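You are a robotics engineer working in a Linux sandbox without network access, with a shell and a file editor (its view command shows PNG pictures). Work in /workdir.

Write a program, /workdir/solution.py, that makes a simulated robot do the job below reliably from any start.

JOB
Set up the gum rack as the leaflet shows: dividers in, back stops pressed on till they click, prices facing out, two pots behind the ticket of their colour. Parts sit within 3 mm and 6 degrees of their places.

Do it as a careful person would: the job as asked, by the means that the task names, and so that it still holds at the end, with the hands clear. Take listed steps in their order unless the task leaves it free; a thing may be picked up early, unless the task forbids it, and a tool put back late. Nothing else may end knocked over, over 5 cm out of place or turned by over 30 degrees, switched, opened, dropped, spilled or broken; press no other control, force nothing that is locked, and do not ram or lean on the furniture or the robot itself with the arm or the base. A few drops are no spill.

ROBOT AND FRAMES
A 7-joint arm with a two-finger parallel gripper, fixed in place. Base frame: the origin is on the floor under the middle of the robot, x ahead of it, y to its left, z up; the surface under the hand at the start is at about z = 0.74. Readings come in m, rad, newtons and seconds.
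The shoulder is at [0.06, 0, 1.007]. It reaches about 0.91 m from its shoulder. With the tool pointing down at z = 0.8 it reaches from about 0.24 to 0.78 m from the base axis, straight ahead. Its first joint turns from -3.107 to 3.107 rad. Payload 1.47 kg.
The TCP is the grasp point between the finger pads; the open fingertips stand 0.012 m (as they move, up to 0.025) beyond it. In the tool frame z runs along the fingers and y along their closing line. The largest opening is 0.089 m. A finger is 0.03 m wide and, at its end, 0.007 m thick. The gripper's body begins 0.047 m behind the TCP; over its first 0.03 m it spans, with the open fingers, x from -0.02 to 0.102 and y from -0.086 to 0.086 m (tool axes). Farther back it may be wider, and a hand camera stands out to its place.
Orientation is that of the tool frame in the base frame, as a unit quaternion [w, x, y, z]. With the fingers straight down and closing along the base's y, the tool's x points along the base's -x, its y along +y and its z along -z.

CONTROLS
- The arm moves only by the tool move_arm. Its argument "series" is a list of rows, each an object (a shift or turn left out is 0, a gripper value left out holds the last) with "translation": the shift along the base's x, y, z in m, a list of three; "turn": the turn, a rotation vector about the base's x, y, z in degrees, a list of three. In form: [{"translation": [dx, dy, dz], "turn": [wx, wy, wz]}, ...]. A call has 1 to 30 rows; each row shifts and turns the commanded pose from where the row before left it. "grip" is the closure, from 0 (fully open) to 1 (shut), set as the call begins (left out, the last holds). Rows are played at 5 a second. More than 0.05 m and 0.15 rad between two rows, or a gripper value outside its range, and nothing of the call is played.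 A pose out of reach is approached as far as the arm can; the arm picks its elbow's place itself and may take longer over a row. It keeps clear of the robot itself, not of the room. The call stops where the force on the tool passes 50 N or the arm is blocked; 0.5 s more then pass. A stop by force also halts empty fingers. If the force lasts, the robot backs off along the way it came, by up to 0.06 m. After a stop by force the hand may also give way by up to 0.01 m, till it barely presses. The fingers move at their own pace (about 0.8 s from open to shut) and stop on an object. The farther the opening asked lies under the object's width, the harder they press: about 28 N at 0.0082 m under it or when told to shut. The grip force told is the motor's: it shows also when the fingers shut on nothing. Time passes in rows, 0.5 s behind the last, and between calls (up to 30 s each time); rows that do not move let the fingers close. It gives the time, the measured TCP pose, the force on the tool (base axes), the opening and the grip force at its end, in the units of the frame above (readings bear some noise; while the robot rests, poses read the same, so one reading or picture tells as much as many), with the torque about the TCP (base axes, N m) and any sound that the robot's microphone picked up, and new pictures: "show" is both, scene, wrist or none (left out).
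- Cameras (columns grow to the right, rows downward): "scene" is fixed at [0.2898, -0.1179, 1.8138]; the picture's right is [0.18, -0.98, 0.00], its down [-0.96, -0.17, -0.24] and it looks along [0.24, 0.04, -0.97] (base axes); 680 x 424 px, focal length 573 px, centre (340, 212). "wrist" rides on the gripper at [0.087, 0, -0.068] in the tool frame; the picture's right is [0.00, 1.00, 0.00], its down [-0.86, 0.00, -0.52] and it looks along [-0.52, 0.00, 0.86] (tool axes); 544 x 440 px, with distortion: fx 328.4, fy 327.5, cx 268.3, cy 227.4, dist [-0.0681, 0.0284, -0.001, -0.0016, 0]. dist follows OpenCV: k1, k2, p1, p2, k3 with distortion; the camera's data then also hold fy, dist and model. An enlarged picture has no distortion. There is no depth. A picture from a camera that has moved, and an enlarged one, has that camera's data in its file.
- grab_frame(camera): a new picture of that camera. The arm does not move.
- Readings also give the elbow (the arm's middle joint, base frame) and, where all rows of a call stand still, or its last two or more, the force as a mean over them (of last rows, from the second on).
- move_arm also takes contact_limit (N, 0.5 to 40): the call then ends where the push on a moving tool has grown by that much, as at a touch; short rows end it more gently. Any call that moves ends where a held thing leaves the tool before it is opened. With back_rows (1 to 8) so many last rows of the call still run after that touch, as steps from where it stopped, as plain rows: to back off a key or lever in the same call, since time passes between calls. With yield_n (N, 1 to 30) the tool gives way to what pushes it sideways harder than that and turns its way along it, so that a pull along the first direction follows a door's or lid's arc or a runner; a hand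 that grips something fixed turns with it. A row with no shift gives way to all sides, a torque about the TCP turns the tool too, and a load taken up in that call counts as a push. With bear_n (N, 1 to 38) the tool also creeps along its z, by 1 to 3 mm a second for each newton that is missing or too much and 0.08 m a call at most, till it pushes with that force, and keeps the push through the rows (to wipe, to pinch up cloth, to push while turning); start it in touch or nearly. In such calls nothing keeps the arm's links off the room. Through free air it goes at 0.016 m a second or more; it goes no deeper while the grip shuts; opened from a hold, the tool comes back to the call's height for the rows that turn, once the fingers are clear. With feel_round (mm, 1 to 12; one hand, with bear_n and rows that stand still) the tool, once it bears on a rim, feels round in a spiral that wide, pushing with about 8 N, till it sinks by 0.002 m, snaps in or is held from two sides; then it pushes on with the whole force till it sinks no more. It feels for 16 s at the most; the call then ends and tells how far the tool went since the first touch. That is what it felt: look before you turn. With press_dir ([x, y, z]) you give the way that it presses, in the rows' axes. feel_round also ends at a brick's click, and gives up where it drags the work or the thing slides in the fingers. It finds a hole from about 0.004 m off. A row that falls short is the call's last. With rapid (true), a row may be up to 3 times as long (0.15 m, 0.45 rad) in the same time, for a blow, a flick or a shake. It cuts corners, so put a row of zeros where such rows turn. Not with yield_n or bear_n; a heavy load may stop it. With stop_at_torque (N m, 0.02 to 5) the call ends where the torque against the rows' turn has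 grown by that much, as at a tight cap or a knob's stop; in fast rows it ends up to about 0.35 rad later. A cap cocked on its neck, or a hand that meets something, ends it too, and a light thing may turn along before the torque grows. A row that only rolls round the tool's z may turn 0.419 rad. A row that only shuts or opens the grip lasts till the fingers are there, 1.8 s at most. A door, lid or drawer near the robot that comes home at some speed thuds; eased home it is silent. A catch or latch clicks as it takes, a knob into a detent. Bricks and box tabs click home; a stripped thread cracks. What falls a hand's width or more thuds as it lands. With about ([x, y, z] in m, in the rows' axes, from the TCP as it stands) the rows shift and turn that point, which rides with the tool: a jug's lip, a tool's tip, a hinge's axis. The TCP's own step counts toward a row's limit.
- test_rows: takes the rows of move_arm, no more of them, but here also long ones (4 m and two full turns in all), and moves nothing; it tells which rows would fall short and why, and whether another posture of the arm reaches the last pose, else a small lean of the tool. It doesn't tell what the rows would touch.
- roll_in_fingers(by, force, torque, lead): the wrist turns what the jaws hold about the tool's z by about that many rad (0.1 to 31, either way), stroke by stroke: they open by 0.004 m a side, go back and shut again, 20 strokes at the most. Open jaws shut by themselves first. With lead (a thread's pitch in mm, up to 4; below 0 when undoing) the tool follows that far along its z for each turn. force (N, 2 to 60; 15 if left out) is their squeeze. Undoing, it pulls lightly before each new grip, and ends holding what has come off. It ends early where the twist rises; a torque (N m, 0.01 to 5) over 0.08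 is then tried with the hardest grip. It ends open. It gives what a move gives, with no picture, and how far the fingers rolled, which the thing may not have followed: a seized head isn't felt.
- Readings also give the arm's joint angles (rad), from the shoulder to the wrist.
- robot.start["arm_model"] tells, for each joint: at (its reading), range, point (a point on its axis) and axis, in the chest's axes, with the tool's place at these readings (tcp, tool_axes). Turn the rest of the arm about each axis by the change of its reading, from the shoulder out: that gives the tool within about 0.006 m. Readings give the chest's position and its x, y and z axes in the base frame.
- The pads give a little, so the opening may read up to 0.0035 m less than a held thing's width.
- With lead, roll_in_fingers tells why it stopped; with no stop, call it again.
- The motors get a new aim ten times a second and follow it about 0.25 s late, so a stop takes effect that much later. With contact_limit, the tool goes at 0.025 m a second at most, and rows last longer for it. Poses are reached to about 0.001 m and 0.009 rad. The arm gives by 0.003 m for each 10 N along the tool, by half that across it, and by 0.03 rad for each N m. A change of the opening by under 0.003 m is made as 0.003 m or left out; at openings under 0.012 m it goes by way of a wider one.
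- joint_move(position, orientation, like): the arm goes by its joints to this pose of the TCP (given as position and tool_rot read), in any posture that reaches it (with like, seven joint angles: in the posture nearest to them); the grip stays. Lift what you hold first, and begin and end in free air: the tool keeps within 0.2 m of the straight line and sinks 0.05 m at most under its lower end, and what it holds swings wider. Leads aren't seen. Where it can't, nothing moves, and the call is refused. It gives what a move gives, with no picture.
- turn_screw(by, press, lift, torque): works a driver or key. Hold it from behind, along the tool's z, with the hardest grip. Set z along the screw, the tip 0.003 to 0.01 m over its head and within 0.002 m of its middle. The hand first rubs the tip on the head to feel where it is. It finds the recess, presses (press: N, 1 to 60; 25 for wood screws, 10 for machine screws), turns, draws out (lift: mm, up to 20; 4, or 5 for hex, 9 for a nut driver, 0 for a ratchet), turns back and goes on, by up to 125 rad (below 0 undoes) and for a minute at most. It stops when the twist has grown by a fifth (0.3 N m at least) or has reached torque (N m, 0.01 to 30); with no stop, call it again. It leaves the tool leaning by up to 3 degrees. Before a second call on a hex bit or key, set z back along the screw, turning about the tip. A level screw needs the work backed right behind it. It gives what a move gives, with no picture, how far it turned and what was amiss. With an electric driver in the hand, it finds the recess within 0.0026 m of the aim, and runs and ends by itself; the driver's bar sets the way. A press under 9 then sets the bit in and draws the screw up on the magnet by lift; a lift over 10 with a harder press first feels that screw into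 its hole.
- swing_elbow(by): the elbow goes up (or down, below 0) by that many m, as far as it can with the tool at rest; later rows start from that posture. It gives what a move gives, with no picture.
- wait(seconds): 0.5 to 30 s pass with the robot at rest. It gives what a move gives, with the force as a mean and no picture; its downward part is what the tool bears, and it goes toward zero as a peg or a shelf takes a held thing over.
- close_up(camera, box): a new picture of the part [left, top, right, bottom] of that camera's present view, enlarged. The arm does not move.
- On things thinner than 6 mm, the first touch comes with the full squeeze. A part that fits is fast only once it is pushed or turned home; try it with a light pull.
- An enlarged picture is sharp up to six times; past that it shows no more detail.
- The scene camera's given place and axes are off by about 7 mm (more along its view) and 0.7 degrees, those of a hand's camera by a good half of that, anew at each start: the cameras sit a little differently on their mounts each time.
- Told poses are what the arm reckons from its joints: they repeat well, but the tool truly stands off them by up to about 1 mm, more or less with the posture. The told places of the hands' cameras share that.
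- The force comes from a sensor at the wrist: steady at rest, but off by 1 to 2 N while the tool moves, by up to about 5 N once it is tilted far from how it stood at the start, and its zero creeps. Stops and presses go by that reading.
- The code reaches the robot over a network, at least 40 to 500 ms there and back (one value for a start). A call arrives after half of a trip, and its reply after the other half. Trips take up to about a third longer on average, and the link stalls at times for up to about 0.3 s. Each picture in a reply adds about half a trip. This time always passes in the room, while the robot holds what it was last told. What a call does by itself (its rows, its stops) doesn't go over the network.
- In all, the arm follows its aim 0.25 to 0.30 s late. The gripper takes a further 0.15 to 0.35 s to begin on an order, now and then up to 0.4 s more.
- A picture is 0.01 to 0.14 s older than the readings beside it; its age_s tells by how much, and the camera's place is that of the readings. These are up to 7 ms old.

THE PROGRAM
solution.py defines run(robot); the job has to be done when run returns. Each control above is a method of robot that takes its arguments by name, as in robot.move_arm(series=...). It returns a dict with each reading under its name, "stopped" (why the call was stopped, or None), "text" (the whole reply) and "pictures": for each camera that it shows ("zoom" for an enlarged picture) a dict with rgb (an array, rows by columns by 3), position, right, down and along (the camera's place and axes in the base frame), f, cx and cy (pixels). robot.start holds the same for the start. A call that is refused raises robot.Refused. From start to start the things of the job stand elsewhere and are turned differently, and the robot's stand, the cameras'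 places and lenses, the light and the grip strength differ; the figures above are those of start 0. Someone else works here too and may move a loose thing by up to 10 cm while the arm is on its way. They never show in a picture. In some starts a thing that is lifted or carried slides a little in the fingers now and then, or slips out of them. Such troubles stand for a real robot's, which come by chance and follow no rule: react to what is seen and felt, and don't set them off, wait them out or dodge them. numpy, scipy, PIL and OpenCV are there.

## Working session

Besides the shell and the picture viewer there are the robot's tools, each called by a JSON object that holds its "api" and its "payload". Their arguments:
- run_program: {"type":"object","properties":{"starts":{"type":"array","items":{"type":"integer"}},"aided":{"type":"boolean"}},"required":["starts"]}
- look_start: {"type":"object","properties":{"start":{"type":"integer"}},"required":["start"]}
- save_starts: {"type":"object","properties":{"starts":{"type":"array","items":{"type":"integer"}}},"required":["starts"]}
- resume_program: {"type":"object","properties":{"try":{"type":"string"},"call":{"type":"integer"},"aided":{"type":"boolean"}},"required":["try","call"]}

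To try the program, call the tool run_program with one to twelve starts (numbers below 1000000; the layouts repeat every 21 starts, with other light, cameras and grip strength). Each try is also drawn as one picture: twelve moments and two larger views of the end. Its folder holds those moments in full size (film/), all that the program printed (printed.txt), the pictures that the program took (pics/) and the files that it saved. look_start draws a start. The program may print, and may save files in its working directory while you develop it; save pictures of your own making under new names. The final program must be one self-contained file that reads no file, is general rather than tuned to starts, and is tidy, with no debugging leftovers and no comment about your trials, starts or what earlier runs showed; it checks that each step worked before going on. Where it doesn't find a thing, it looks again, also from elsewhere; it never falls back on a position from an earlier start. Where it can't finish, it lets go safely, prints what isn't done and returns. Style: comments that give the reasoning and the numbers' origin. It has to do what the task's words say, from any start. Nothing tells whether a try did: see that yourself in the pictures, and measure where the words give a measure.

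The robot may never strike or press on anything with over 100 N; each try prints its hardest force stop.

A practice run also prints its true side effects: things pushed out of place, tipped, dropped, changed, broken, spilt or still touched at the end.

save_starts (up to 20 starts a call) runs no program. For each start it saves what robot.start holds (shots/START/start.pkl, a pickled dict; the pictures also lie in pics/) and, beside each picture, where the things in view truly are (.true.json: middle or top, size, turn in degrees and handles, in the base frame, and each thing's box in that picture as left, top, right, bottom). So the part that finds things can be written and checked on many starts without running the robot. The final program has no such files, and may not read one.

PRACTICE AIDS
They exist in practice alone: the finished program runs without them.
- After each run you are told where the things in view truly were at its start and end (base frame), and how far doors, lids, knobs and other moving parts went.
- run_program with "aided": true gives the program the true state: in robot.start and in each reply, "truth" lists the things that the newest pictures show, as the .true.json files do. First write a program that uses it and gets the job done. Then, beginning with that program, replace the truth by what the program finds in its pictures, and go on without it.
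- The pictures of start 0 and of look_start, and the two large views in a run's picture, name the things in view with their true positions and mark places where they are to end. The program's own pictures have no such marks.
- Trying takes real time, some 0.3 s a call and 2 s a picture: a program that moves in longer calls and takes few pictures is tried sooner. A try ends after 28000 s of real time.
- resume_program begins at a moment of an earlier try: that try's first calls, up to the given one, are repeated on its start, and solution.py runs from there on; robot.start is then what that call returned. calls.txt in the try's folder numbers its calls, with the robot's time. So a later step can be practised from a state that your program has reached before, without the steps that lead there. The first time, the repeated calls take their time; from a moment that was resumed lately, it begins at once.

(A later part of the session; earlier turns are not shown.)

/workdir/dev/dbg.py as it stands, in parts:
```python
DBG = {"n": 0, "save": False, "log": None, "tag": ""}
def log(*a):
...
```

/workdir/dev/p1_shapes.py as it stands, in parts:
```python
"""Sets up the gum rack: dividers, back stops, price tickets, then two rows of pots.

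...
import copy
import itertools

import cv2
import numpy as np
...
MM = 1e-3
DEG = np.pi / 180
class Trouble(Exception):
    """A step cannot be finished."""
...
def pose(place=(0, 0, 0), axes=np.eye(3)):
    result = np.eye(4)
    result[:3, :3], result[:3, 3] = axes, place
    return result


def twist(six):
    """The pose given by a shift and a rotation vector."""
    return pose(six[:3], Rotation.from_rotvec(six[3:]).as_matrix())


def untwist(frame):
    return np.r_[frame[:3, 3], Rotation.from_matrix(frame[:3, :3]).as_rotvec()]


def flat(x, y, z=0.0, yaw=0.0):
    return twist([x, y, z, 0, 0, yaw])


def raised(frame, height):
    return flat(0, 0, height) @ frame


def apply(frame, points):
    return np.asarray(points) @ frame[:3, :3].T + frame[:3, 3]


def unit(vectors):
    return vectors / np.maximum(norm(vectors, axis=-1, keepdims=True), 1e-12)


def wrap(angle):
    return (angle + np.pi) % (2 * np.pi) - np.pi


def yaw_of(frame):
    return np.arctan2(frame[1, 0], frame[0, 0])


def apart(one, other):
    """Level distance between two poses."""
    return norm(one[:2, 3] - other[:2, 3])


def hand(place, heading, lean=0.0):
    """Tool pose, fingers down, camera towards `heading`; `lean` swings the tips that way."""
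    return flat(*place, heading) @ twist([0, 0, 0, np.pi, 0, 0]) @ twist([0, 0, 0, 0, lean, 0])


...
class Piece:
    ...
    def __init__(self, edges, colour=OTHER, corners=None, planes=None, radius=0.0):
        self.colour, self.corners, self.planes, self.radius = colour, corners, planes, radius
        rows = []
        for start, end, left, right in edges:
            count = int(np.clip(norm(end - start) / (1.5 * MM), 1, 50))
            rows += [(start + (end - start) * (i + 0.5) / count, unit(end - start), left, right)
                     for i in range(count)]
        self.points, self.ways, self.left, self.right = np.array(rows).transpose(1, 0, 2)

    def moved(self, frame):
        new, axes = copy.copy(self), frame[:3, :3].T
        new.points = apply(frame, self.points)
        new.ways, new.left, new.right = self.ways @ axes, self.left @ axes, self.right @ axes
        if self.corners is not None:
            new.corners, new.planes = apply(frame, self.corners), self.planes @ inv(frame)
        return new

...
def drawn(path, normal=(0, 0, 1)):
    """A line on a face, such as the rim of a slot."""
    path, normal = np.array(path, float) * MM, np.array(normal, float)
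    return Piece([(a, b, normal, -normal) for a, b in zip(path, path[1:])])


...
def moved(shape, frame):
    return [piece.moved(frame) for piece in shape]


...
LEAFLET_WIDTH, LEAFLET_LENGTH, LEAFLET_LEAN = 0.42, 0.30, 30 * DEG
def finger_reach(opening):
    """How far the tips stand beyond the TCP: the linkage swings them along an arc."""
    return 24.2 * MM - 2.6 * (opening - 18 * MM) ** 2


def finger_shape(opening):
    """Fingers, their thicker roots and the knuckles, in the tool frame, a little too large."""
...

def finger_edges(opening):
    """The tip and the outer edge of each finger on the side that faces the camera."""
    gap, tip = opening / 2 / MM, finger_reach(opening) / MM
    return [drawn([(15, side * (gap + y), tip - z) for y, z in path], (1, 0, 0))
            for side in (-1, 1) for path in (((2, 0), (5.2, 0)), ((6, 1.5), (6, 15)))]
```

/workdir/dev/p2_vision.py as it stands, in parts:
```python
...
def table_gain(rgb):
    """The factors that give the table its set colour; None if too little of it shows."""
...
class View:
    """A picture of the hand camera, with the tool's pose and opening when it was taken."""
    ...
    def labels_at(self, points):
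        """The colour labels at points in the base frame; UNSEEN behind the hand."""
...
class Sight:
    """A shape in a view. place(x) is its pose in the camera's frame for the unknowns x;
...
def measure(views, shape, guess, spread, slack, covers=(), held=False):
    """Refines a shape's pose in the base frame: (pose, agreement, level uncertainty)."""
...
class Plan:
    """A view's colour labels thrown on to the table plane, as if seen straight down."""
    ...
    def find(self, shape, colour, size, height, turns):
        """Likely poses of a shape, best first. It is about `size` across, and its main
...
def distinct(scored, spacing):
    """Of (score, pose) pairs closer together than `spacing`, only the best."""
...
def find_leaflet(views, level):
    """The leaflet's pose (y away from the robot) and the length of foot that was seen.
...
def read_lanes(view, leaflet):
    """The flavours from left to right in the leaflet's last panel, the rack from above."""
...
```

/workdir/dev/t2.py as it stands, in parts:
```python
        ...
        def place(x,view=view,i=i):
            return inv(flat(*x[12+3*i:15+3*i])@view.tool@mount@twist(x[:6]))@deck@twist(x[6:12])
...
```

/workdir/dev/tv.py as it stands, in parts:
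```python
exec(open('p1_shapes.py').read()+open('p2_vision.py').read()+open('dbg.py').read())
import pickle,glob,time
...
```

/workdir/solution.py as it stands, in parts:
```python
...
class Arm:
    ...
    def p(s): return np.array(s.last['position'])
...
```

View /workdir/pics/a.png

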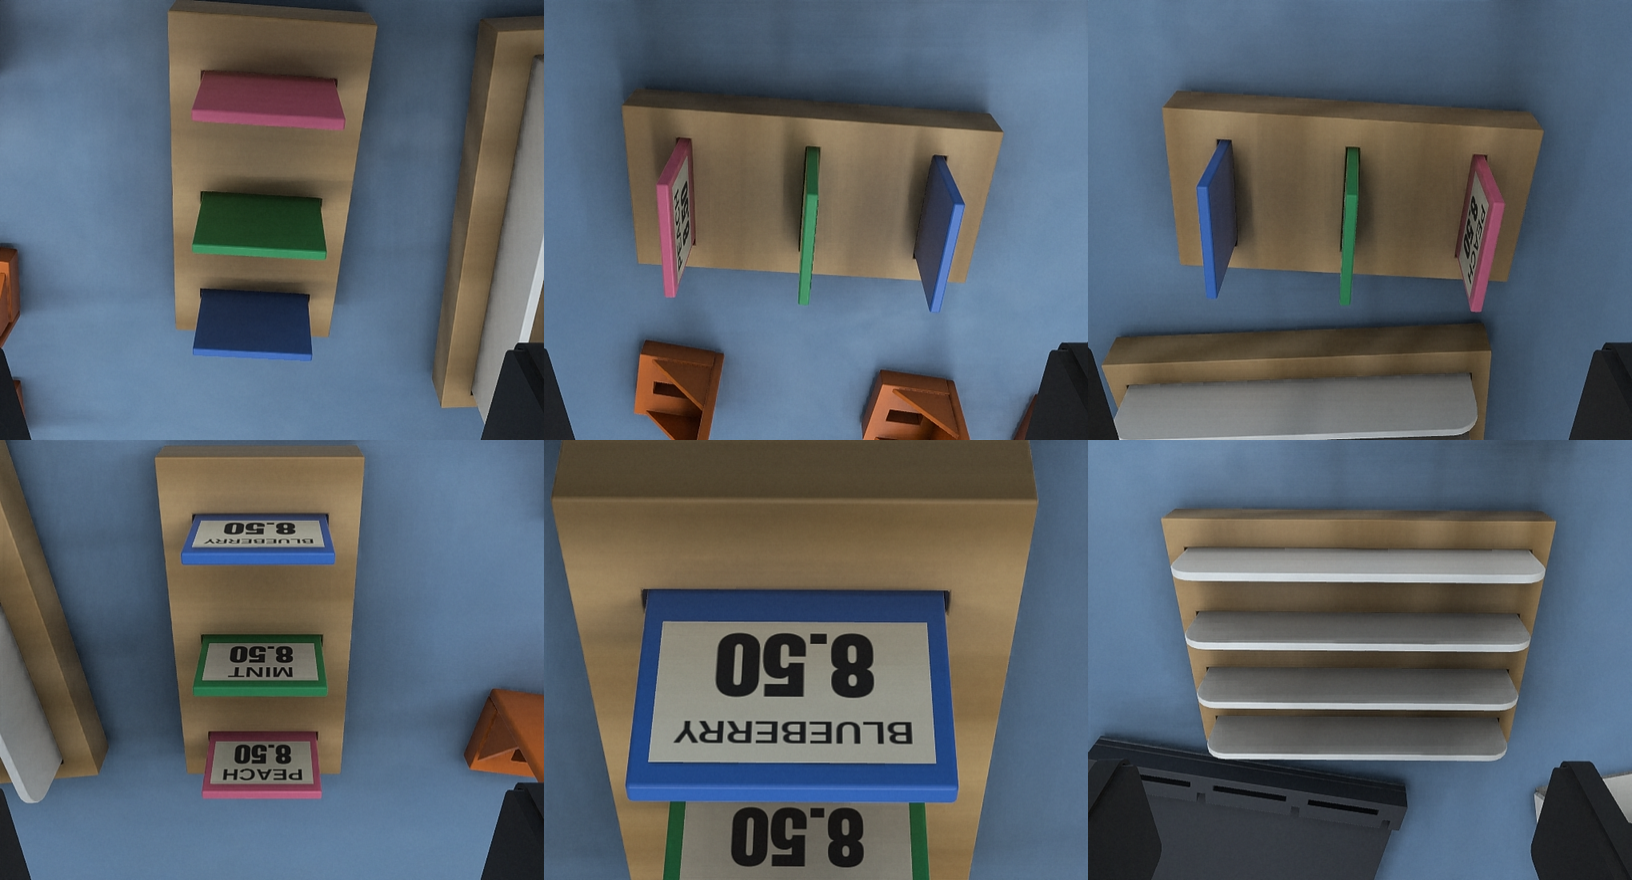

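```bash
cd /workdir/dev; python3 - <<'E'
s=open('p1_shapes.py').read()
a=s.index('def finger_edges')
s=s[:a]+'''# The tip and the outer edge of each shut finger, on the side that faces the camera.
SHUT_FINGERS = [drawn([(15, side * y, z) for y, z in path], (1, 0, 0))
                for side in (-1, 1) for path in (((1.5, 23.4), (5.6, 23.4)), ((6, 22.4), (6, 9)))]
# Points all over the gripper's body and camera, as the robot's description bounds them.
HAND_BODY = np.array(list(itertools.product(np.linspace(-30, 105, 5), np.linspace(-86, 86, 5),
                                            (-47, -85, -125)))) * MM
'''
s=s.replace("count = int(np.clip(norm(end - start) / (1.5 * MM), 1, 50))","count = int(np.clip(norm(end - start) / (1.5 * MM), 3, 50))")
s=s.replace("import itertools\n","import itertools\nfrom dataclasses import dataclass\n")
open('p1_shapes.py','w').write(s)
E
cat > p3_arm.py <<'E'


# ---------------------------------------------------------------- the arm

# The arm's aim moves on a grid: millimetres, and 0.009 rad about each base axis.
GRID = np.array([MM, MM, MM, 0.009, 0.009, 0.009])
ROW_SHIFT, ROW_TURN = 0.04, 0.14            # a little under the limits of a row
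FULL_OPENING = 0.089


class Bumped(Trouble):
    """A move in free air was stopped."""


def heading_of(tool):
    return np.arctan2(tool[1, 1], tool[0, 1]) + np.pi / 2


def step_between(start, end):
    """The shift and the turn, in base axes, that take one pose to another."""
    return np.r_[end[:3, 3] - start[:3, 3],
                 Rotation.from_matrix(end[:3, :3] @ start[:3, :3].T).as_rotvec()]


def stepped(start, step):
    return pose(start[:3, 3] + step[:3], Rotation.from_rotvec(step[3:]).as_matrix() @ start[:3, :3])


class Arm:
    """Moves, pictures, and what the arm can reach without touching the leaflet."""

    def __init__(self, robot):
        self.robot, self.model = robot, robot.start["arm_model"]
        self.note(robot.start)
        picture = robot.start["pictures"]["wrist"]
        axes = Rotation.from_matrix(np.transpose([picture[k] for k in ("right", "down", "along")]))
        self.mount = inv(self.tool) @ pose(picture["position"], axes.as_matrix())
        self.gain = np.ones(3)
        self.chest = np.array(robot.start["chest position"])
        shoulder, elbow, wrist = (np.array(self.model["point"][i]) for i in (1, 3, 5))
        self.shoulder = self.chest + shoulder
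        self.span = norm(elbow - shoulder) + norm(wrist - elbow)
        self.hand_length = norm(self.model["tcp"] - wrist)
        self.level = 0.74               # the table; calibration refines it
        self.leaflet = None
        self.load = []                  # the pieces of the held part, in the tool frame

    def note(self, reply):
        self.tool = pose(reply["position"],
                         Rotation.from_quat(np.roll(reply["tool_rot"], -1)).as_matrix())
        self.joints = np.array(reply["joint angles"])
        self.opening, self.force = reply["gripper_width"], np.array(reply["contact_force"])
        self.stopped, self.text = reply.get("stopped"), reply.get("text", "")
        dbg_reply(self, reply)  #DBG

    def look(self, zoom=1.0, at=None):
        """A picture of the hand camera, enlarged round the point `at`."""
        if zoom == 1:
            reply = self.robot.grab_frame(camera="wrist")
        else:
            wide = self.robot.start["pictures"]["wrist"]
            size = np.array(wide["rgb"].shape[1::-1])
            point = apply(inv(self.tool @ self.mount), at)
            spot = point[:2] / point[2] * wide["f"] + (wide["cx"], wide["cy"])
            corner = np.clip(spot - size / zoom / 2, 0, size - size / zoom)
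            reply = self.robot.close_up(camera="wrist", box=[*corner.tolist(), *(corner + size / zoom).tolist()])
        picture = reply["pictures"]["wrist" if zoom == 1 else "zoom"]
        dbg_truth(reply)  #DBG
        gain = table_gain(picture["rgb"])
        self.gain = self.gain if gain is None else gain
        view = View(picture, self.tool, self.opening, self.mount, self.gain)
        view.in_hand = view.in_hand + self.load
        return view

    # ---- reach

    def azimuth(self, place):
        return np.arctan2(place[1] - self.shoulder[1], place[0] - self.shoulder[0])

    def spare_reach(self, tool):
        return self.span - norm(apply(tool, (0, 0, -self.hand_length)) - self.shoulder)

    def drawn_in(self, tool, by):
        angle = self.azimuth(tool[:3, 3])
        return flat(-by * np.cos(angle), -by * np.sin(angle)) @ tool

    def within_reach(self, tool, spare=6 * MM):
        for _ in range(3):
            tool = self.drawn_in(tool, max(0.0, spare - self.spare_reach(tool)))
        return tool

    def posture(self, tool):
        """The joint angles for this pose with the elbow on top; None if there are none."""
        if self.spare_reach(tool) < 2 * MM:
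            return None
        model, azimuth = self.model, self.azimuth(tool[:3, 3])
        joints = np.array([azimuth, 0.2, 0, 1.6, 0, 1.3, wrap(azimuth - heading_of(tool))])
        for _ in range(40):
            chain, points, axes = pose(self.chest), [], []
            for point, axis, change in zip(model["point"], unit(np.array(model["axis"])), joints - model["at"]):
                points.append(apply(chain, point))
                axes.append(chain[:3, :3] @ axis)
                chain = chain @ twist(np.r_[point, axis * change]) @ pose(-np.array(point))
            now = chain @ pose(model["tcp"], np.transpose(model["tool_axes"]))
            miss = step_between(now, tool)
            if norm(miss) < 2e-3:
                joints[6] = wrap(joints[6])
                return joints
            rates = np.hstack([np.cross(axes, now[:3, 3] - points), axes]).T
            rates[:, 2] = 0
            change = rates.T @ np.linalg.solve(rates @ rates.T + 1e-5 * np.eye(6), miss)
            joints += change / max(1, np.abs(change).max() / 0.4)
        return None

    def outline(self, load=None):
        """Points on the fingers and on what they hold, in the tool frame."""
        pieces = finger_shape(0.04) + (self.load if load is None else load)
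        return np.vstack([piece.corners for piece in pieces if piece.corners is not None])

    def clearance(self, tool, load=None):
        """How far hand and load stay from the leaflet, taken as a solid wedge."""
        if self.leaflet is None:
            return 1.0
        x, y, z = apply(inv(self.leaflet) @ tool, np.vstack([HAND_BODY, self.outline(load)])).T
        sin, cos = np.sin(LEAFLET_LEAN), np.cos(LEAFLET_LEAN)
        return np.max([z * sin - y * cos, np.abs(x) - LEAFLET_WIDTH / 2, z - LEAFLET_LENGTH * cos], axis=0).min()

    def strain(self, tool, load=None):
        """0 for an easy pose, about 1 for one that is barely possible, else infinite."""
        room, joints = self.clearance(tool, load), self.posture(tool)
        if room < 0 or joints is None:
            return np.inf
        limits = np.array(self.model["range"])
        slack = np.minimum(joints - limits[:, 0], limits[:, 1] - joints)
        if slack[:6].min() < 0.05 or joints[5] < 0.25:      # a straight wrist is singular
            return np.inf
        return sum(max(0.0, 1 - have / want) ** 2 for have, want in (
            (room, 0.03), (self.spare_reach(tool), 0.02), (slack[6], 0.7)))

    # ---- moves

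    def play(self, steps, **options):
        rows = [{"translation": step[:3].tolist(), "turn": (step[3:] / DEG).tolist()} for step in steps]
        self.note(self.robot.move_arm(series=rows, **options))

    def follow(self, path, pace=ROW_SHIFT, **options):
        """Goes straight from pose to pose, `pace` a row. False if the robot stopped it."""
        steps = []
        for start, end in zip([self.tool] + path, path):
            step = step_between(start, end)
            count = int(max(norm(step[:3]) / pace, norm(step[3:]) / ROW_TURN) + 0.99) or 1
            steps += [step / count] * count
        steps.append(np.zeros(6))
        for first in range(0, len(steps), 30):
            self.play(steps[first:first + 30], **options)
            if self.stopped:
                return False
        return True

    def grip(self, opening):
        self.play([np.zeros(6)], grip=float(np.clip(1 - opening / FULL_OPENING, 0, 1)))

    def aloft(self, tool):
        """The pose, raised until hand and load clear the filled rack (90 mm) by 15 mm."""
        lowest = apply(tool, self.outline())[:, 2].min()
        return self.within_reach(raised(tool, max(0.0, self.level + 0.105 - lowest)))

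    def travel(self, goal, **options):
        """Up, across and down to `goal`, turning the way that keeps the last joint in range."""
        start, end = self.aloft(self.tool), self.aloft(goal)
        headings = [heading_of(start), heading_of(end)]
        joints = self.posture(end)
        if joints is None:
            raise Trouble("a pose is out of reach")
        # The heading is about the azimuth less the last joint's angle.
        turn = self.azimuth(end[:3, 3]) - self.azimuth(start[:3, 3]) - joints[6] + self.joints[6]
        turn += wrap(headings[1] - headings[0] - turn)
        tilts = [untwist(inv(hand(tool[:3, 3], heading)) @ tool) for tool, heading in zip((start, end), headings)]
        count = int(max(norm(step_between(start, end)[:3]) / ROW_SHIFT,
                        (abs(turn) + norm(tilts[1] - tilts[0])) / ROW_TURN)) + 1
        shares = np.arange(1, count + 1) / count
        across = [hand(start[:3, 3] * (1 - t) + end[:3, 3] * t, headings[0] + turn * t)
                  @ twist(tilts[0] * (1 - t) + tilts[1] * t) for t in shares]
        wanted = min(0.025, self.clearance(start), self.clearance(end)) - MM
        for bow in np.arange(0, 0.25, 0.03):            # bow the way towards the robot if need be
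            path = [self.aloft(self.drawn_in(tool, bow * np.sin(np.pi * t) ** 0.5))
                    for tool, t in zip(across[:-1], shares)] + [end]
            if min(map(self.clearance, path)) >= wanted:
                break
        # A pose given twice is a pause, so that the lagging arm does not cut that corner.
        up = [start] * 2 if norm(step_between(self.tool, start)) > 2 * MM else []
        down = [end, goal] if norm(step_between(end, goal)) > 2 * MM else []
        if not self.follow(up + path + down, **options):
            raise Bumped(self.stopped)
        miss = step_between(self.tool, goal)
        if norm(miss[:3]) > 3 * MM or norm(miss[3:]) > 0.02:
            self.follow([goal])

    def view(self, target, distance=0.3, face=None):
        """Goes where the camera has the point `target` a little above the picture's middle.
        With `face`, a level direction, it looks partly along that or against it."""
        ray = self.mount[:3, :3] @ unit(np.array([0, -0.15, 1]))
        ahead = flat(*-(self.mount[:3, 3] + distance * ray))
        azimuth, now = self.azimuth(target), self.joints[6]
        options = []
        for turn, lean in itertools.product(np.arange(-135, 136, 15) * DEG, np.arange(0, 51, 10) * DEG):
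            tool = hand(target, azimuth + turn, lean) @ ahead
            cost = 0.1 * abs(turn + now) + 0.1 * abs(turn) + lean * (0.5 + abs(turn))
            if face is not None:
                cost += 10 * max(0.0, 0.3 - abs(tool[:3, :3] @ ray @ face))
            options.append((cost, tool))
        tool = self.easiest(options, lambda tool: self.strain(tool) + 50 * norm(step_between(tool, self.aloft(tool))))
        self.travel(self.aloft(tool))

    @staticmethod
    def easiest(options, strain):
        """Of (cost, option) pairs the option with the least cost and strain together."""
        best, chosen = np.inf, None
        for cost, option in sorted(options, key=lambda pair: pair[0]):
            if cost >= best:
                break
            total = cost + strain(option)
            if total < best:
                best, chosen = total, option
        if chosen is None:
            raise Trouble("no pose of the hand is within reach")
        return chosen
E
python3 - <<'E'
import pickle,numpy as np
for s in range(11):
    st=pickle.load(open(f'/workdir/shots/{s}/start.pkl','rb'))
    print(s,st['position'],st['tool_rot'],st['joint angles'],list(st['pictures']['wrist']) if s==0 else '')
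E
```

```text
0 [0.2707, -0.3169, 0.9953] [-0.001, 0.0, 1.0, 0.001] [-0.988, -0.316, 0.002, 2.279, 0.0, 1.18, 2.157] ['position', 'right', 'down', 'along', 'f', 'cx', 'cy', 'fy', 'dist', 'model', 'age_s', 'rgb']
1 [0.5186, 0.0273, 1.0292] [0.0, -0.001, 1.0, -0.002] [1.655, -0.52, -1.319, 1.908, -0.513, 1.4, -2.676] 
2 [0.2962, -0.3667, 0.9941] [0.001, 0.0, 1.0, 0.0] [-0.963, -0.129, -0.033, 2.105, -0.003, 1.164, 2.147] 
3 [0.331, -0.3462, 1.029] [0.0, 0.0, 1.0, 0.0] [-0.883, -0.131, -0.023, 2.005, -0.003, 1.267, 2.238] 
4 [0.2878, -0.4129, 1.0365] [0.0, 0.0, 1.0, 0.0] [-1.068, -0.026, 0.002, 1.869, 0.0, 1.299, 2.075] 
5 [0.4517, -0.1017, 1.0349] [-0.001, -0.002, 1.0, 0.0] [-1.719, -0.771, 1.072, 2.058, 0.658, 1.531, 2.307] 
6 [0.4057, 0.2144, 1.0437] [0.0, 0.001, 1.0, 0.0] [0.981, -0.265, -0.375, 2.075, -0.099, 1.316, -2.498] 
7 [0.2746, -0.2293, 1.0871] [-0.001, -0.001, 1.0, 0.0] [-0.812, -0.553, -0.005, 2.203, -0.003, 1.494, 2.325] 
8 [0.3813, 0.09, 1.0657] [0.0, 0.0, 1.0, 0.001] [1.124, -0.648, -0.614, 2.208, -0.356, 1.492, -2.501] 
9 [0.488, -0.0052, 1.0769] [0.0, 0.001, 1.0, 0.001] [1.503, -0.637, -1.119, 1.876, -0.564, 1.576, -2.669] 
10 [0.4586, -0.0624, 1.08] [0.0, 0.0, 1.0, 0.0] [-1.658, -0.764, 1.025, 1.934, 0.635, 1.651, 2.412] 
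```

```bash
cd /workdir/dev; cat > p4_job.py <<'E'


# ---------------------------------------------------------------- the parts

HALF_TURN = flat(0, 0, 0, np.pi)
ALL_ROUND = np.arange(0, 360, 12) * DEG
FIXED = 1e-5                                    # the spread of what is known
ON_TABLE = (0.01, 0.01, 0.7 * MM, 0.002, 0.002, 0.1)


@dataclass(eq=False)
class Sought:
    """A thing that stands on the table; see Plan.find."""
    name: str
    count: int
    shape: list
    colour: int
    size: float
    height: float
    turns: np.ndarray


@dataclass(eq=False)
class Kind:
    """A kind of part. Lengths are millimetres in the part's own frame."""
    name: str
    shape: list
    source: Sought      # the part itself, or the stand that it comes in
    slots: list         # where it may be in that
    pinch: tuple        # where the pads take it, 10 mm behind their tips
    width: float        # between the pads
    entry: float        # from this height over the table its seat can touch it
    marks: list         # points that have to meet the seat ...
    play: tuple         # ... within so much along x and y


def stand_with(stand, slots, shape):
    """A stand whose slots may be full or empty."""
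    parts = [piece for slot in slots for piece in moved(shape, slot)]
    for piece in parts:
        piece.colour = OTHER
    return stand + parts


THE_DECK = Sought("deck", 1, DECK, DARK, 0.2, 0.012, ALL_ROUND)
DIVIDERS = Sought("divider stand", 1, stand_with(DIVIDER_STAND, DIVIDER_SLOTS, DIVIDER), WOOD,
                  0.15, 0.022, ALL_ROUND[:15])
PRICES = Sought("ticket stand", 1, stand_with(TICKET_STAND, TICKET_SLOTS, TICKETS[OTHER]), WOOD,
                0.09, 0.022, ALL_ROUND[:15])
STOPS = Sought("back stop", 3, BACK_STOP, ORANGE, 0.05, 0.03, ALL_ROUND)

A_DIVIDER = Kind("divider", DIVIDER, DIVIDERS, DIVIDER_SLOTS, (0, 0, 32), 4, RAIL_TOP,
                 [(-83, 0, 0), (83, 0, 0)], (0.8, 0.6))
A_STOP = Kind("back stop", BACK_STOP, STOPS, [], (0, -18, 48), 5, STUD_TOP,
              [(0, -7, 0), (0, 12, 0)], (0.6, 0.55))
A_TICKET = {colour: Kind(f"{name} ticket", TICKETS[colour], PRICES, TICKET_SLOTS, (0, 0, 36), 4,
                         RAIL_TOP, [(-23, 0, 0), (23, 0, 0)], (0.7, 0.6))
            for colour, name in FLAVOURS.items()}
A_POT = {colour: Kind(f"{name} pot", POTS[colour],
                      Sought(f"{name} pot", 2, POTS[colour], colour, 0.04, 0.06, [0]), [],
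                      (0, 0, 75.5), 34.6, 73, [(0, 0, 0), (0, 0, 50)], (1.0, 2.0))
         for colour, name in FLAVOURS.items()}
ALL_SOUGHT = [THE_DECK, DIVIDERS, PRICES, STOPS] + [kind.source for kind in A_POT.values()]


def is_pot(kind):
    return kind in A_POT.values()


def is_ticket(kind):
    return kind in A_TICKET.values()


def steps_for(lanes):
    """(kind, seat on the deck) in the leaflet's order; `lanes` are the flavours from the left."""
    def seat(x, y, yaw=0):
        return flat(x * MM, y * MM, FLOOR * MM, yaw * DEG)

    pairs = list(zip(LANES, lanes))
    # Pots are turned so that the fingers open across the lane, where there is room.
    return ([(A_DIVIDER, seat(x, 2.5, 90)) for x in NOTCHES]
            + [(A_STOP, seat(x, 53)) for x in LANES]
            + [(A_TICKET[colour], seat(x, -87.5)) for x, colour in pairs]
            + [(A_POT[colour], seat(x, y, 90)) for y in (6, -45.8) for x, colour in pairs])


def grasp(kind, heading, lean=0.0, roll=0.0):
    """The tool's pose in the part's frame."""
    back = finger_reach(kind.width * MM) - 10 * MM
    return hand(np.array(kind.pinch) * MM, heading, lean) @ twist([0, 0, 0, roll, 0, 0]) @ flat(0, 0, -back)


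def share(view, frame, xs, ys, zs, colour):
    """How much of a grid of points (mm, in `frame`) shows this colour."""
    labels = view.labels_at(apply(frame, np.array(list(itertools.product(xs, ys, zs))) * MM))
    labels = labels[labels != UNSEEN]
    return (labels == colour).mean() if len(labels) else 0.0


def facing(view, ticket, colour):
    """The ticket's pose with the price towards its -y; None if it is seen edge on.
    The back is plain, while the price is on a white label."""
    eye = unit(apply(inv(ticket), view.eye) - (0, 0, 30 * MM))
    if abs(eye[1]) < 0.15:
        return None
    plain = share(view, ticket, range(-15, 16, 3), [2 * np.sign(eye[1])], range(26, 41, 2), colour)
    log("  plain", plain, eye[1])  #DBG
    return ticket if (plain > 0.5) == (eye[1] > 0) else ticket @ HALF_TURN


# ---------------------------------------------------------------- the job

class Job:
    def __init__(self, robot):
        self.robot, self.arm = robot, Arm(robot)
        self.spots = {sought: [] for sought in ALL_SOUGHT}      # where things were last seen
        self.deck = None
        self.lanes = None
        self.placed = []            # (kind, seat) of the parts that are in
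        self.held = None            # the held part's pose in the tool frame

    def rack(self, without=None):
        """The parts that are in, in the deck's frame."""
        return [piece for kind, seat in self.placed if seat is not without
                for piece in moved(kind.shape, seat)]

    # ---- finding things

    def search(self, view, sought, near=None):
        """(score, pose) of what may be the sought thing in a view, best first."""
        plan = Plan(view, self.arm.level, None if near is None else near[:2, 3],
                    0.5 if near is None else 0.16 + sought.size)
        shape = sought.shape + (self.rack() if sought is THE_DECK else [])
        found = []
        for score, guess in plan.find(shape, sought.colour, sought.size, sought.height, sought.turns):
            # Wood and orange also show on the floor, so the table has to lie round it.
            ring = [apply(flat(*guess[:3, 3], angle), (0.02 + 0.7 * sought.size, 0, 0)) for angle in ALL_ROUND]
            around = view.labels_at(np.array(ring))
            if (around == TABLE).sum() < 0.2 * (around != UNSEEN).sum() or self.is_placed(sought, guess):
                continue
            place, agreement = self.refine([view], sought, guess)
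            log("  cand", sought.name, place, score, agreement)  #DBG
            if agreement > 0.4:
                found.append((score + agreement, place))
        return distinct(found, 0.6 * sought.size)

    def refine(self, views, sought, guess, slack=4 * MM):
        """Lays a thing that stands on the table on the edges in the views."""
        shape, covers = sought.shape, []
        if sought is THE_DECK:
            covers = self.rack()
        elif sought in (DIVIDERS, PRICES):
            shape, covers = shape[:1], shape[1:]
        guess = flat(*guess[:2, 3], self.arm.level, yaw_of(guess))
        spread = ON_TABLE if len(sought.turns) > 1 else ON_TABLE[:5] + (FIXED,)
        return measure(views, shape, guess, spread, slack, covers)[:2]

    def is_placed(self, sought, place):
        return any(kind.source is sought and apart(self.deck @ seat, place) < 0.015
                   for kind, seat in self.placed if not kind.slots)

    def survey(self, everywhere=False):
        """Looks over the table from above, and to the sides while something is missing."""
        arm, views = self.arm, []
        found = {sought: [] for sought in ALL_SOUGHT}

        def left(sought):
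            return sought.count - sum(kind.source is sought and not kind.slots for kind, _ in self.placed)

        side = 1 if arm.azimuth(arm.tool[:3, 3]) > 0 else -1
        for azimuth in np.array([40, 0, -40, -80, 80]) * side * DEG:
            if len(views) >= 3 and not everywhere and all(
                    sum(score > 1.3 for score, _ in found[sought]) >= left(sought) for sought in ALL_SOUGHT):
                break
            # From here the camera looks straight down on a strip from 0.26 to 0.88 m out.
            arm.travel(flat(*arm.shoulder[:2], 0, azimuth) @ hand((0.5, 0, arm.level + 0.36), 0, 34 * DEG))
            views.append(arm.look())
            for sought in ALL_SOUGHT:
                found[sought] = distinct(found[sought] + self.search(views[-1], sought), 0.6 * sought.size)
        for sought in ALL_SOUGHT:
            self.spots[sought] = [place for _, place in found[sought][:left(sought)]]
            log("survey", sought.name, *[x for item in found[sought] for x in item])  #DBG
        return views

    def visit(self, sought):
        """Goes to look at where such a thing was last seen: (view, its pose now)."""
        arm = self.arm
        for sweep in range(3):
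            spots = self.spots[sought]
            while spots:
                spots.sort(key=lambda spot: norm(spot[:2, 3]))
                arm.view(apply(spots[0], (0, 0, sought.height)),
                         face=spots[0][:3, 1] if sought is PRICES else None)
                view = arm.look()
                found = [place for score, place in self.search(view, sought, spots[0]) if score > 1.1]
                if found:
                    spots[0] = min(found, key=lambda place: apart(place, spots[0]))
                    return view, spots[0]
                del spots[0]
            if sweep < 2:
                self.survey(everywhere=sweep > 0)
        raise Trouble(f"no {sought.name} is to be seen")

    def locate(self, kind):
        """The pose of a part of this kind that is still to go in, and what stands round it."""
        for _ in range(2):
            view, place = self.visit(kind.source)
            if not kind.slots:
                return place, []
            colour, top = kind.shape[0].colour, 48 if is_ticket(kind) else 44
            for slot in sorted(kind.slots, key=lambda slot: norm((place @ slot)[:2, 3])):
                stand = moved(kind.source.shape[:1], inv(slot))
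                part, agreement, _ = measure([view], kind.shape, place @ slot,
                                             (MM, MM, FIXED, 0.04, FIXED, 0.01), 3 * MM, stand)
                coloured = share(view, part, range(-18, 19, 3), [0], [top], colour)
                log("  slot", kind.name, part, agreement, coloured)  #DBG
                if agreement > 0.5 and coloured > 0.6:
                    part = facing(view, part, colour) if is_ticket(kind) else part
                    if part is not None:
                        return part, moved(kind.source.shape[:1], inv(part) @ place)
        raise Trouble(f"no {kind.name} is in its stand")

    def see_deck(self, views):
        """Measures the deck anew. False if it is not where it was."""
        deck, agreement = self.refine(views, THE_DECK, self.deck, 3 * MM)
        log("  deck", deck, agreement)  #DBG
        if agreement > 0.55:
            self.deck = self.spots[THE_DECK][0] = deck
        return agreement > 0.55

    # ---- getting ready

    def stand_ready(self):
        """Raises the elbow and turns the camera outwards, where the last joint is centred."""
        arm = self.arm
        azimuth = arm.azimuth(arm.tool[:3, 3])
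        ready = flat(*arm.shoulder[:2], 0, azimuth) @ hand((0.45, 0, arm.level + 0.36), 0, 20 * DEG)
        try:
            arm.note(self.robot.joint_move(
                position=ready[:3, 3].tolist(), like=arm.posture(ready).tolist(),
                orientation=np.roll(Rotation.from_matrix(ready[:3, :3]).as_quat(), 1).tolist()))
        except self.robot.Refused:
            arm.travel(ready)

    def read_leaflet(self, views):
        arm = self.arm
        arm.leaflet, length = find_leaflet(views, arm.level)
        lanes = [read_lanes(view, arm.leaflet) for view in views] if arm.leaflet is not None else []
        log("leaflet", arm.leaflet, length, lanes)  #DBG
        self.lanes = next((order for order in lanes if order), None)
        if self.lanes is None:
            raise Trouble("the leaflet cannot be read")

    def calibrate(self):
        """Finds the camera's true place on the hand, and with it the table's height.
        The shut fingers fix its place; the deck seen from three sides fixes its aim."""
        arm = self.arm
        self.deck = self.visit(THE_DECK)[1]
        views = []
        middle = self.deck[:3, 3]
        for turn, lean, distance in ((0, 10, 0.3), (-110, 0, 0.25), (110, 0, 0.25)):
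            ahead = flat(*-apply(arm.mount, (0, 0, distance)))
            options = [(abs(other - turn) * DEG, hand(middle, arm.azimuth(middle) + other * DEG, lean * DEG) @ ahead)
                       for other in range(turn - 40, turn + 41, 10)]
            arm.travel(arm.easiest(options, arm.strain))
            views.append(arm.look(1.2, middle))
        arm.grip(0)
        best = (0.0, None, None)
        for swing in (0, 25, -25, 50, -50):     # the black fingers need the table behind them
            arm.travel(flat(*arm.shoulder[:2], 0, arm.azimuth(middle) + swing * DEG)
                       @ hand((0.45, 0, arm.level + 0.2), -np.sign(swing or 1) * -90 * DEG))
            view = arm.look(3, apply(arm.tool, (0.015, 0, 0.012)))
            for shift in itertools.product(np.arange(-12, 13, 4) * MM, repeat=2):
                start = arm.mount @ flat(*shift)
                tips = Sight(view, SHUT_FINGERS, lambda x, start=start: inv(start @ flat(*x)))
                x, _ = fit([tips], [3 * MM] * 3, 2.5 * MM)
                mount = start @ flat(*x)
                best = max(best, (tips.agreement(x) - norm((mount - arm.mount)[:3, 3]), mount, view), key=lambda b: b[0])
            if best[0] > 0.9:
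                break
        arm.grip(FULL_OPENING)
        _, mount, view = best
        sights = [Sight(view, SHUT_FINGERS, lambda x: inv(mount @ twist(x[:6])))]
        views[0].camera = views[0].tool @ mount
        deck = self.refine(views[:1], THE_DECK, self.deck, 8 * MM)[0]
        for i, view in enumerate(views):
            def place(x, i=i, view=view):
                return inv(flat(*x[12 + 3 * i:15 + 3 * i]) @ view.tool @ mount @ twist(x[:6])) @ deck @ twist(x[6:12])
            sights.append(Sight(view, DECK, place, moved(view.in_hand, inv(deck) @ view.tool)))
        # Unknown: the mount, the deck, and how far the tool stands off each told pose.
        x, _ = fit(sights, [2 * MM] * 3 + [0.007] * 3 + [0.01] * 3 + [0.001, 0.001, 0.05] + [0.3 * MM] * 9, 4 * MM)
        log("calibrated", untwist(inv(arm.mount) @ mount @ twist(x[:6])) * 1e3, best[0], np.array([s.agreement(x) for s in sights]), deck @ twist(x[6:12]))  #DBG
        if min(sight.agreement(x) for sight in sights) < 0.7:
            return False
        arm.mount, self.deck = mount @ twist(x[:6]), deck @ twist(x[6:12])
        arm.level, self.spots[THE_DECK] = self.deck[2, 3], [self.deck]
        return True

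    # ---- taking a part

    def choose_grasp(self, kind, part, seat):
        """(the part's pose, the tool's pose in its frame, its seat) for the easiest way in.
        Far parts need a leaning tool; where that is no good for the seat, seat is None."""
        arm = self.arm
        spins = np.arange(0, 360, 15) * DEG if is_pot(kind) else [0]
        seats = [seat, seat @ HALF_TURN] if is_pot(kind) or kind is A_DIVIDER else [seat]
        options = []
        for spin, heading, lean in itertools.product(spins, [0] if is_pot(kind) else [0, np.pi], np.arange(-40, 41, 5) * DEG):
            turned_part = part @ flat(0, 0, 0, spin)
            cost = 2 * abs(lean) + (lean < 0) * 0.2 + 0.05 * abs(wrap(yaw_of(turned_part) + heading - arm.azimuth(part[:3, 3])))
            if kind is A_STOP:
                options.append((cost + (lean != 0) * 1.5, (turned_part, grasp(kind, heading, lean), None if lean else seat)))
                options += [(cost + 1.6, (turned_part, grasp(kind, heading + np.pi / 2, lean), None))]
                continue
            # A flat part can rock 5 degrees in its stand, which gains 20 mm of reach.
            for roll in np.arange(-6, 7, 2) * DEG if kind.slots else [0]:
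                options += [(cost + 6 * abs(roll), (turned_part, grasp(kind, heading, lean, roll), other)) for other in seats]

        def strain(option):
            place, grip, other = option
            load = moved(kind.shape, inv(grip))
            total = arm.strain(place @ grip, load)
            if other is not None and total < np.inf:
                total += arm.strain(raised(self.deck @ other @ grip, 0.04), load)
            return total

        return arm.easiest(options, strain)

    def take(self, kind, seat):
        """Picks a part up. Returns the seat, turned as suits the grip, or None."""
        arm = self.arm
        part, covers = self.locate(kind)
        part, grip, seat = self.choose_grasp(kind, part, seat)
        across = abs(grip[0, 1]) > 0.7
        width = (44 if across else kind.width) * MM
        log("take", kind.name, part, "grip", grip, "joints", arm.posture(part @ grip))  #DBG
        opening = float(1 - (width + 20 * MM) / FULL_OPENING)
        top = max(piece.corners[:, 2].max() for piece in kind.shape if piece.corners is not None)
        above = top - apply(grip, arm.outline())[:, 2].min() + 12 * MM
        spread = (2 * MM, 2 * MM, 0.4 * MM, 0.03 if kind.slots else 0.002, 0.002, FIXED if is_pot(kind) else 0.05)
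        arm.travel(arm.within_reach(raised(part @ grip, above)), grip=opening)
        view = arm.look()
        part, agreement, _ = measure([view], kind.shape, part, spread, 4 * MM, covers)
        log("  hover", part, agreement)  #DBG
        dbg_cmp(kind, part)  #DBG
        if agreement < 0.55:
            raise Trouble(f"the {kind.name} is not where it was")
        upright = flat(*(apply(part, np.array(kind.pinch) * MM) - flat(0, 0, 0, yaw_of(part))[:3, :3] @ kind.pinch * MM), yaw_of(part))
        goal = upright @ grip
        arm.follow([arm.within_reach(raised(goal, above))])
        if not arm.follow([goal], 5 * MM, contact_limit=6):
            arm.follow([arm.within_reach(raised(arm.tool, above))])
            raise Trouble(f"the fingers met something on the way to the {kind.name}")
        if np.abs(step_between(arm.tool, goal) / GRID).max() > 0.7:
            arm.follow([goal])
        log("  at grasp", step_between(arm.tool, goal) * 1e3, arm.joints)  #DBG
        arm.grip(0)
        log("  gripped", arm.opening * 1e3, arm.force)  #DBG
        if not width - 4 * MM < arm.opening < width + 2.5 * MM:
            arm.grip(width + 20 * MM)
            raise Trouble(f"the fingers did not close on the {kind.name}")
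        # The pads centre the part and turn it flat; along them it stays as it stood.
        offset = apply(inv(arm.tool) @ upright, np.array(kind.pinch) * MM) - apply(inv(grip), np.array(kind.pinch) * MM)
        pitch = untwist(inv(arm.tool) @ goal)[4]
        square = hand(grip[:3, 3], heading_of(grip), untwist(inv(hand(grip[:3, 3], heading_of(grip))) @ grip)[4])
        centre = apply(inv(grip), np.array(kind.pinch) * MM) + offset * (1, 0, 1)
        self.held = pose(centre, (twist([0, 0, 0, 0, pitch, 0]) @ inv(square))[:3, :3]) @ pose(-np.array(kind.pinch) * MM)
        arm.load = moved(kind.shape, self.held)
        if not kind.slots:
            del self.spots[kind.source][0]
        arm.follow([arm.within_reach(raised(arm.tool, 0.02), 2 * MM)], 8 * MM)
        log("  lifted", arm.opening * 1e3, arm.force, arm.stopped)  #DBG
        return seat

    # ---- putting it in

    def see_held(self, kind, views):
        """Measures the part in the fingers. It can shift along them and tip between them."""
        arm = self.arm
        pinch = pose(np.array(kind.pinch) * MM)
        shape = moved(kind.shape, inv(pinch))
        spread = (MM, 0.3 * MM, 0.6 * MM, 0.004, 0.01, FIXED if is_pot(kind) else 0.005)
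        place, agreement, _ = measure(views, shape, arm.tool @ self.held @ pinch, spread, 2 * MM, held=True)
        held = inv(arm.tool) @ place @ inv(pinch)
        log("  held", untwist(inv(self.held) @ held) * 1e3, agreement)  #DBG
        dbg_cmp(kind, arm.tool @ held)  #DBG
        if agreement > 0.5:
            self.held, arm.load = held, moved(kind.shape, held)
        return agreement > 0.5

    def line_up(self, kind, seat):
        """Steps the arm on its grid until the part's marks are over their places. Tilting
        by one step moves the part's foot by about half a millimetre, which fills the gaps."""
        arm = self.arm
        marks = np.array(kind.marks) * MM
        marks = np.vstack([marks, marks + (0, 0, 12 * MM)])
        near = np.array([(x, y, 0, *turn) for x, y, *turn in itertools.product((-1, 0, 1), repeat=5)])
        for attempt in range(6):
            goal = seat @ inv(self.held)
            exact = step_between(arm.tool, goal) * (1, 1, 0, 1, 1, 1)
            steps = np.vstack([np.zeros(6), (np.round(exact / GRID) + near) * GRID])
            points = apply(arm.tool @ self.held, marks)
            after = points + steps[:, None, :3] + np.cross(steps[:, None, 3:], points - arm.tool[:3, 3])
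            miss = np.abs(apply(inv(seat), after) - marks)[..., :2] / (np.array(kind.play) * MM)
            costs = miss.max(axis=(1, 2)) + 5 * norm(steps[:, 3:] - exact[3:], axis=1)
            log("  line", costs[0], costs.min(), steps[costs.argmin()] / GRID)  #DBG
            if costs[0] < max(0.45, costs.min() + 0.1) or attempt == 5:
                return
            arm.follow([stepped(arm.tool, steps[costs.argmin()])])

    def height(self, seat):
        """How far the held part's foot is above its seat."""
        return (self.arm.tool @ self.held)[2, 3] - seat[2, 3]

    def put(self, kind, seat):
        arm = self.arm
        entry = (kind.entry - FLOOR) * MM
        arm.travel(arm.aloft(self.deck @ seat @ inv(self.held)))
        view = arm.look()
        if not self.see_held(kind, [view]):
            raise Trouble("held lost")
        view.in_hand = finger_shape(arm.opening) + arm.load
        if not self.see_deck([view]):
            raise Trouble("deck lost")
        for attempt in range(4):
            arm.follow([raised(self.deck @ seat, entry + 4 * MM) @ inv(self.held)], 0.02)
            views = [arm.look(), arm.look(3, apply(arm.tool @ self.held, (0, 0, 0)))][:1 if kind is A_DIVIDER else 2]
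            if not self.see_held(kind, views):
                raise Trouble("held lost")
            for view in views:
                view.in_hand = finger_shape(arm.opening) + arm.load
            if not self.see_deck(views):
                raise Trouble("deck lost")
            place = self.deck @ seat
            self.line_up(kind, place)
            down = self.height(place)
            path_ok = arm.follow([raised(arm.tool, -7 * MM)], 1.5 * MM, contact_limit=5)
            log("  entered", self.height(place) * 1e3, arm.force, arm.stopped)  #DBG
            if path_ok and self.height(place) > 6 * MM:
                path_ok = arm.follow([raised(arm.tool, 4 * MM - self.height(place))], 4 * MM, contact_limit=6)
            if path_ok:
                arm.follow([raised(arm.tool, -3 * MM - self.height(place))], 1.5 * MM, contact_limit=5)
            log("  down", self.height(place) * 1e3, arm.force, arm.stopped, untwist(inv(place) @ arm.tool @ self.held) * 1e3)  #DBG
            if self.height(place) > entry - 3 * MM and not is_pot(kind):
                arm.play([np.zeros(6)] * 5, bear_n=8, feel_round=3, press_dir=[0, 0, -1])
                log("  felt", self.height(place) * 1e3, arm.force, arm.text, untwist(inv(place) @ arm.tool @ self.held) * 1e3)  #DBG
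            if kind is A_STOP and self.height(place) < entry - 2 * MM:
                arm.play([np.zeros(6)] * 10, bear_n=38)
                log("  pressed", self.height(place) * 1e3, arm.force, arm.text)  #DBG
            if self.height(place) < 2 * MM:
                break
        else:
            raise Trouble(f"the {kind.name} does not go in")
        arm.grip(kind.width * MM + 12 * MM)
        self.held, arm.load = None, []
        arm.follow([raised(arm.tool, 0.035)], 0.012)

    def inspect(self, kind, seat):
        arm = self.arm
        place = self.deck @ seat
        arm.grip(FULL_OPENING)
        arm.view(apply(place, (0, 0, 0.02)), 0.26, face=None if is_pot(kind) else place[:3, 1])
        view = arm.look()
        self.placed.append((kind, seat))
        self.see_deck([view])
        place = self.deck @ seat
        spread = (3 * MM, 3 * MM, 0.3 * MM, 0.005, 0.005, FIXED) if is_pot(kind) else (0.5 * MM, 0.5 * MM, 3 * MM, 0.03, 0.02, 0.01)
        part, agreement, _ = measure([view], kind.shape, place, spread, 3 * MM, moved(DECK + self.rack(seat), inv(seat)))
        log("INSPECT", kind.name, untwist(inv(place) @ part) * 1e3, agreement)  #DBG
        dbg_seat(kind, seat)  #DBG

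    def run(self):
        self.stand_ready()
        self.read_leaflet(self.survey())
        if not any(self.calibrate() for _ in range(3)):
            raise Trouble("the camera cannot be calibrated on the deck")
        for kind, seat in steps_for(self.lanes):
            for attempt in range(3):
                try:
                    way_in = self.take(kind, seat)
                    if way_in is None:
                        self.bring_near(kind)
                        continue
                    self.put(kind, way_in)
                    self.inspect(kind, seat)
                    break
                except Trouble as trouble:
                    log("TROUBLE", trouble)  #DBG
                    if self.held is not None:
                        raise

    def free_spot(self, near, radius):
        """The bare piece of table, in easy reach, that is nearest to `near`."""
        arm = self.arm
        plan = Plan(arm.look(), arm.level, cell=4 * MM)
        bare = cv2.morphologyEx((plan.labels == TABLE).astype(np.uint8), cv2.MORPH_CLOSE, np.ones((2, 2)))
        room = cv2.distanceTransform(bare, cv2.DIST_L2, 3) * plan.cell
        rows, columns = np.nonzero(room > radius)
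        places = plan.corner + np.c_[columns, rows] * plan.cell
        out = norm(places - arm.shoulder[:2], axis=1)
        places = places[(out > 0.35) & (out < 0.66)]
        return places[norm(places - near, axis=1).argmin()] if len(places) else None

    def bring_near(self, kind):
        """Sets the held part down where it can be taken again with the fingers upright."""
        arm = self.arm
        start = arm.tool @ self.held
        azimuth = arm.azimuth(start[:3, 3])
        for swing in (0, 20, -20, 40, -40):
            arm.travel(flat(*arm.shoulder[:2], 0, azimuth + swing * DEG) @ hand((0.5, 0, arm.level + 0.3), 0, 25 * DEG))
            spot = self.free_spot(start[:2, 3], 0.05)
            if spot is not None:
                break
        else:
            raise Trouble("there is no room on the table")
        options = [(abs(wrap(yaw - yaw_of(start))) * 0.1, flat(*spot, arm.level, yaw)) for yaw in ALL_ROUND]
        place = arm.easiest(options, lambda place: arm.strain(place @ inv(self.held)))
        log("bring", place)  #DBG
        arm.travel(raised(place, 8 * MM) @ inv(self.held))
        arm.follow([raised(arm.tool, -0.012)], 1.5 * MM, contact_limit=4)
        arm.grip(arm.opening + 16 * MM)
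        self.held, arm.load = None, []
        self.spots[kind.source].append(place)
        arm.follow([raised(arm.tool, 0.04)], 0.012)


def run(robot):
    dbg_start(robot)  #DBG
    try:
        Job(robot).run()
    except Trouble as trouble:
        print("Not done:", trouble)
E
cat >> dbg.py <<'E'
def dbg_start(robot):
    DBG["log"] = open("log.txt", "w"); DBG["save"] = True; DBG["truth"] = []; DBG["deck"] = None
def dbg_reply(arm, reply):
    DBG["time"] = reply.get("time")
    if DBG["log"] is None: return
    t = reply.get("text", "")
    extra = {k: v for k, v in reply.items() if k not in ('stopped','text','time','position','tool_rot','contact_force','mean force','ft_torque','gripper_width','grip_force','joint angles','elbow','pictures','truth','arm_model','chest position','chest axes')}
    log("      t", reply.get("time"), np.array(reply["position"]) * 1e3, "w", reply["gripper_width"] * 1e3, "F", np.array(reply["contact_force"]), "j", np.array(reply["joint angles"]), reply.get("stopped") or "", extra or "")
def dbg_truth(reply):
    if reply.get("truth") is not None: DBG["truth"] = [t for t in reply["truth"] if isinstance(t, dict)]
def dbg_near(kind, frame):
    h = max(p.corners[:, 2].max() + p.radius for p in kind.shape if p.corners is not None)
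    c = apply(frame, (0, 0, h / 2)); key = kind.name.split()[-1]
    ts = [t for t in DBG.get("truth", []) if key in t["name"]]
    if not ts: return None
    t = min(ts, key=lambda t: norm(np.array(t["centre"]) - c))
    return (np.array(t["centre"]) - c) @ frame[:3, :3] * 1e3, t["yaw"], round(yaw_of(frame) / DEG, 1), t.get("tilt")
def dbg_cmp(kind, frame):
    r = dbg_near(kind, frame)
    if r: log("    truth-est", *r)
def dbg_seat(kind, seat):
    d = [t for t in DBG.get("truth", []) if t["name"] == "lane deck"]
    if d:
        r = dbg_near(kind, flat(*d[0]["centre"][:2], 0.74, d[0]["yaw"] * DEG) @ seat)
        if r: log("    truth-seat", *r)
E
cat > build.py <<'E'
import sys,re
src=''.join(open(f'/workdir/dev/{n}.py').read() for n in ('p1_shapes','p2_vision','p3_arm','p4_job'))
if 'final' in sys.argv:
    src=''.join(l for l in src.splitlines(True) if not l.rstrip().endswith('#DBG'))
else:
    src+=open('/workdir/dev/dbg.py').read()
open('/workdir/solution.py','w').write(src)
compile(src,'solution.py','exec'); print(len(src.splitlines()),'lines')
E
python3 build.py
```

```text
1351 lines
```

{"api": "run_program", "payload": {"starts": [4], "aided": true}}

```text
start 4: the program ran to its end; ended at 191 s after 133 calls; force stops 0; side effects: lanes divider is still touched; picture: runs/008_start4/film.png
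truly, at the start (base frame, m): lane deck middle [0.528, -0.065, 0.752], turned 98.0 degrees; lane divider middle [0.583, 0.202, 0.772], turned -86.0 degrees; lane divider middle [0.585, 0.169, 0.772], turned -86.0 degrees; lane divider middle [0.588, 0.135, 0.772], turned -86.0 degrees; lane divider middle [0.591, 0.101, 0.772], turned -86.0 degrees; mint price ticket middle [0.529, 0.291, 0.774], turned -101.0 degrees; mint gum pot middle [0.527, -0.533, 0.78], turned -81.0 degrees; mint gum pot middle [0.472, -0.242, 0.78], turned -2.0 degrees; peach price ticket middle [0.577, 0.281, 0.774], turned -101.0 degrees; peach gum pot middle [0.694, -0.234, 0.78], turned -4.0 degrees; peach gum pot middle [0.554, -0.457, 0.78], turned 5.0 degrees; blueberry price ticket middle [0.482, 0.3, 0.774], turned -101.0 degrees; blueberry gum pot middle [0.613, -0.38, 0.78], turned 75.0 degrees; blueberry gum pot middle [0.529, -0.348, 0.78], turned 20.0 degrees; back stop middle [0.388, 0.36, 0.771], turned -110.0 degrees; back stop middle [0.65, 0.406, 0.771], turned -76.0 degrees
truly, at the end (base frame, m): lane deck middle [0.529, -0.065, 0.752], turned 98.0 degrees; lane divider middle [0.514, 0.027, 0.773], turned -83.0 degrees; lane divider middle [0.523, -0.034, 0.773], turned -82.0 degrees; lane divider middle [0.531, -0.096, 0.773], turned -83.0 degrees; lane divider middle [0.539, -0.157, 0.773], turned -83.0 degrees; mint price ticket middle [0.529, 0.291, 0.774], turned -101.0 degrees; mint gum pot middle [0.527, -0.533, 0.78], turned -81.0 degrees; mint gum pot middle [0.472, -0.242, 0.78], turned -2.0 degrees; peach price ticket middle [0.577, 0.281, 0.774], turned -101.0 degrees; peach gum pot middle [0.694, -0.234, 0.78], turned -4.0 degrees; peach gum pot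 middle [0.554, -0.457, 0.78], turned 5.0 degrees; blueberry price ticket middle [0.482, 0.3, 0.774], turned -101.0 degrees; blueberry gum pot middle [0.613, -0.38, 0.78], turned 75.0 degrees; blueberry gum pot middle [0.529, -0.348, 0.78], turned 20.0 degrees; back stop middle [0.388, 0.36, 0.771], turned -110.0 degrees; back stop middle [0.65, 0.406, 0.771], turned -76.0 degrees
Not done: the divider does not go in
```

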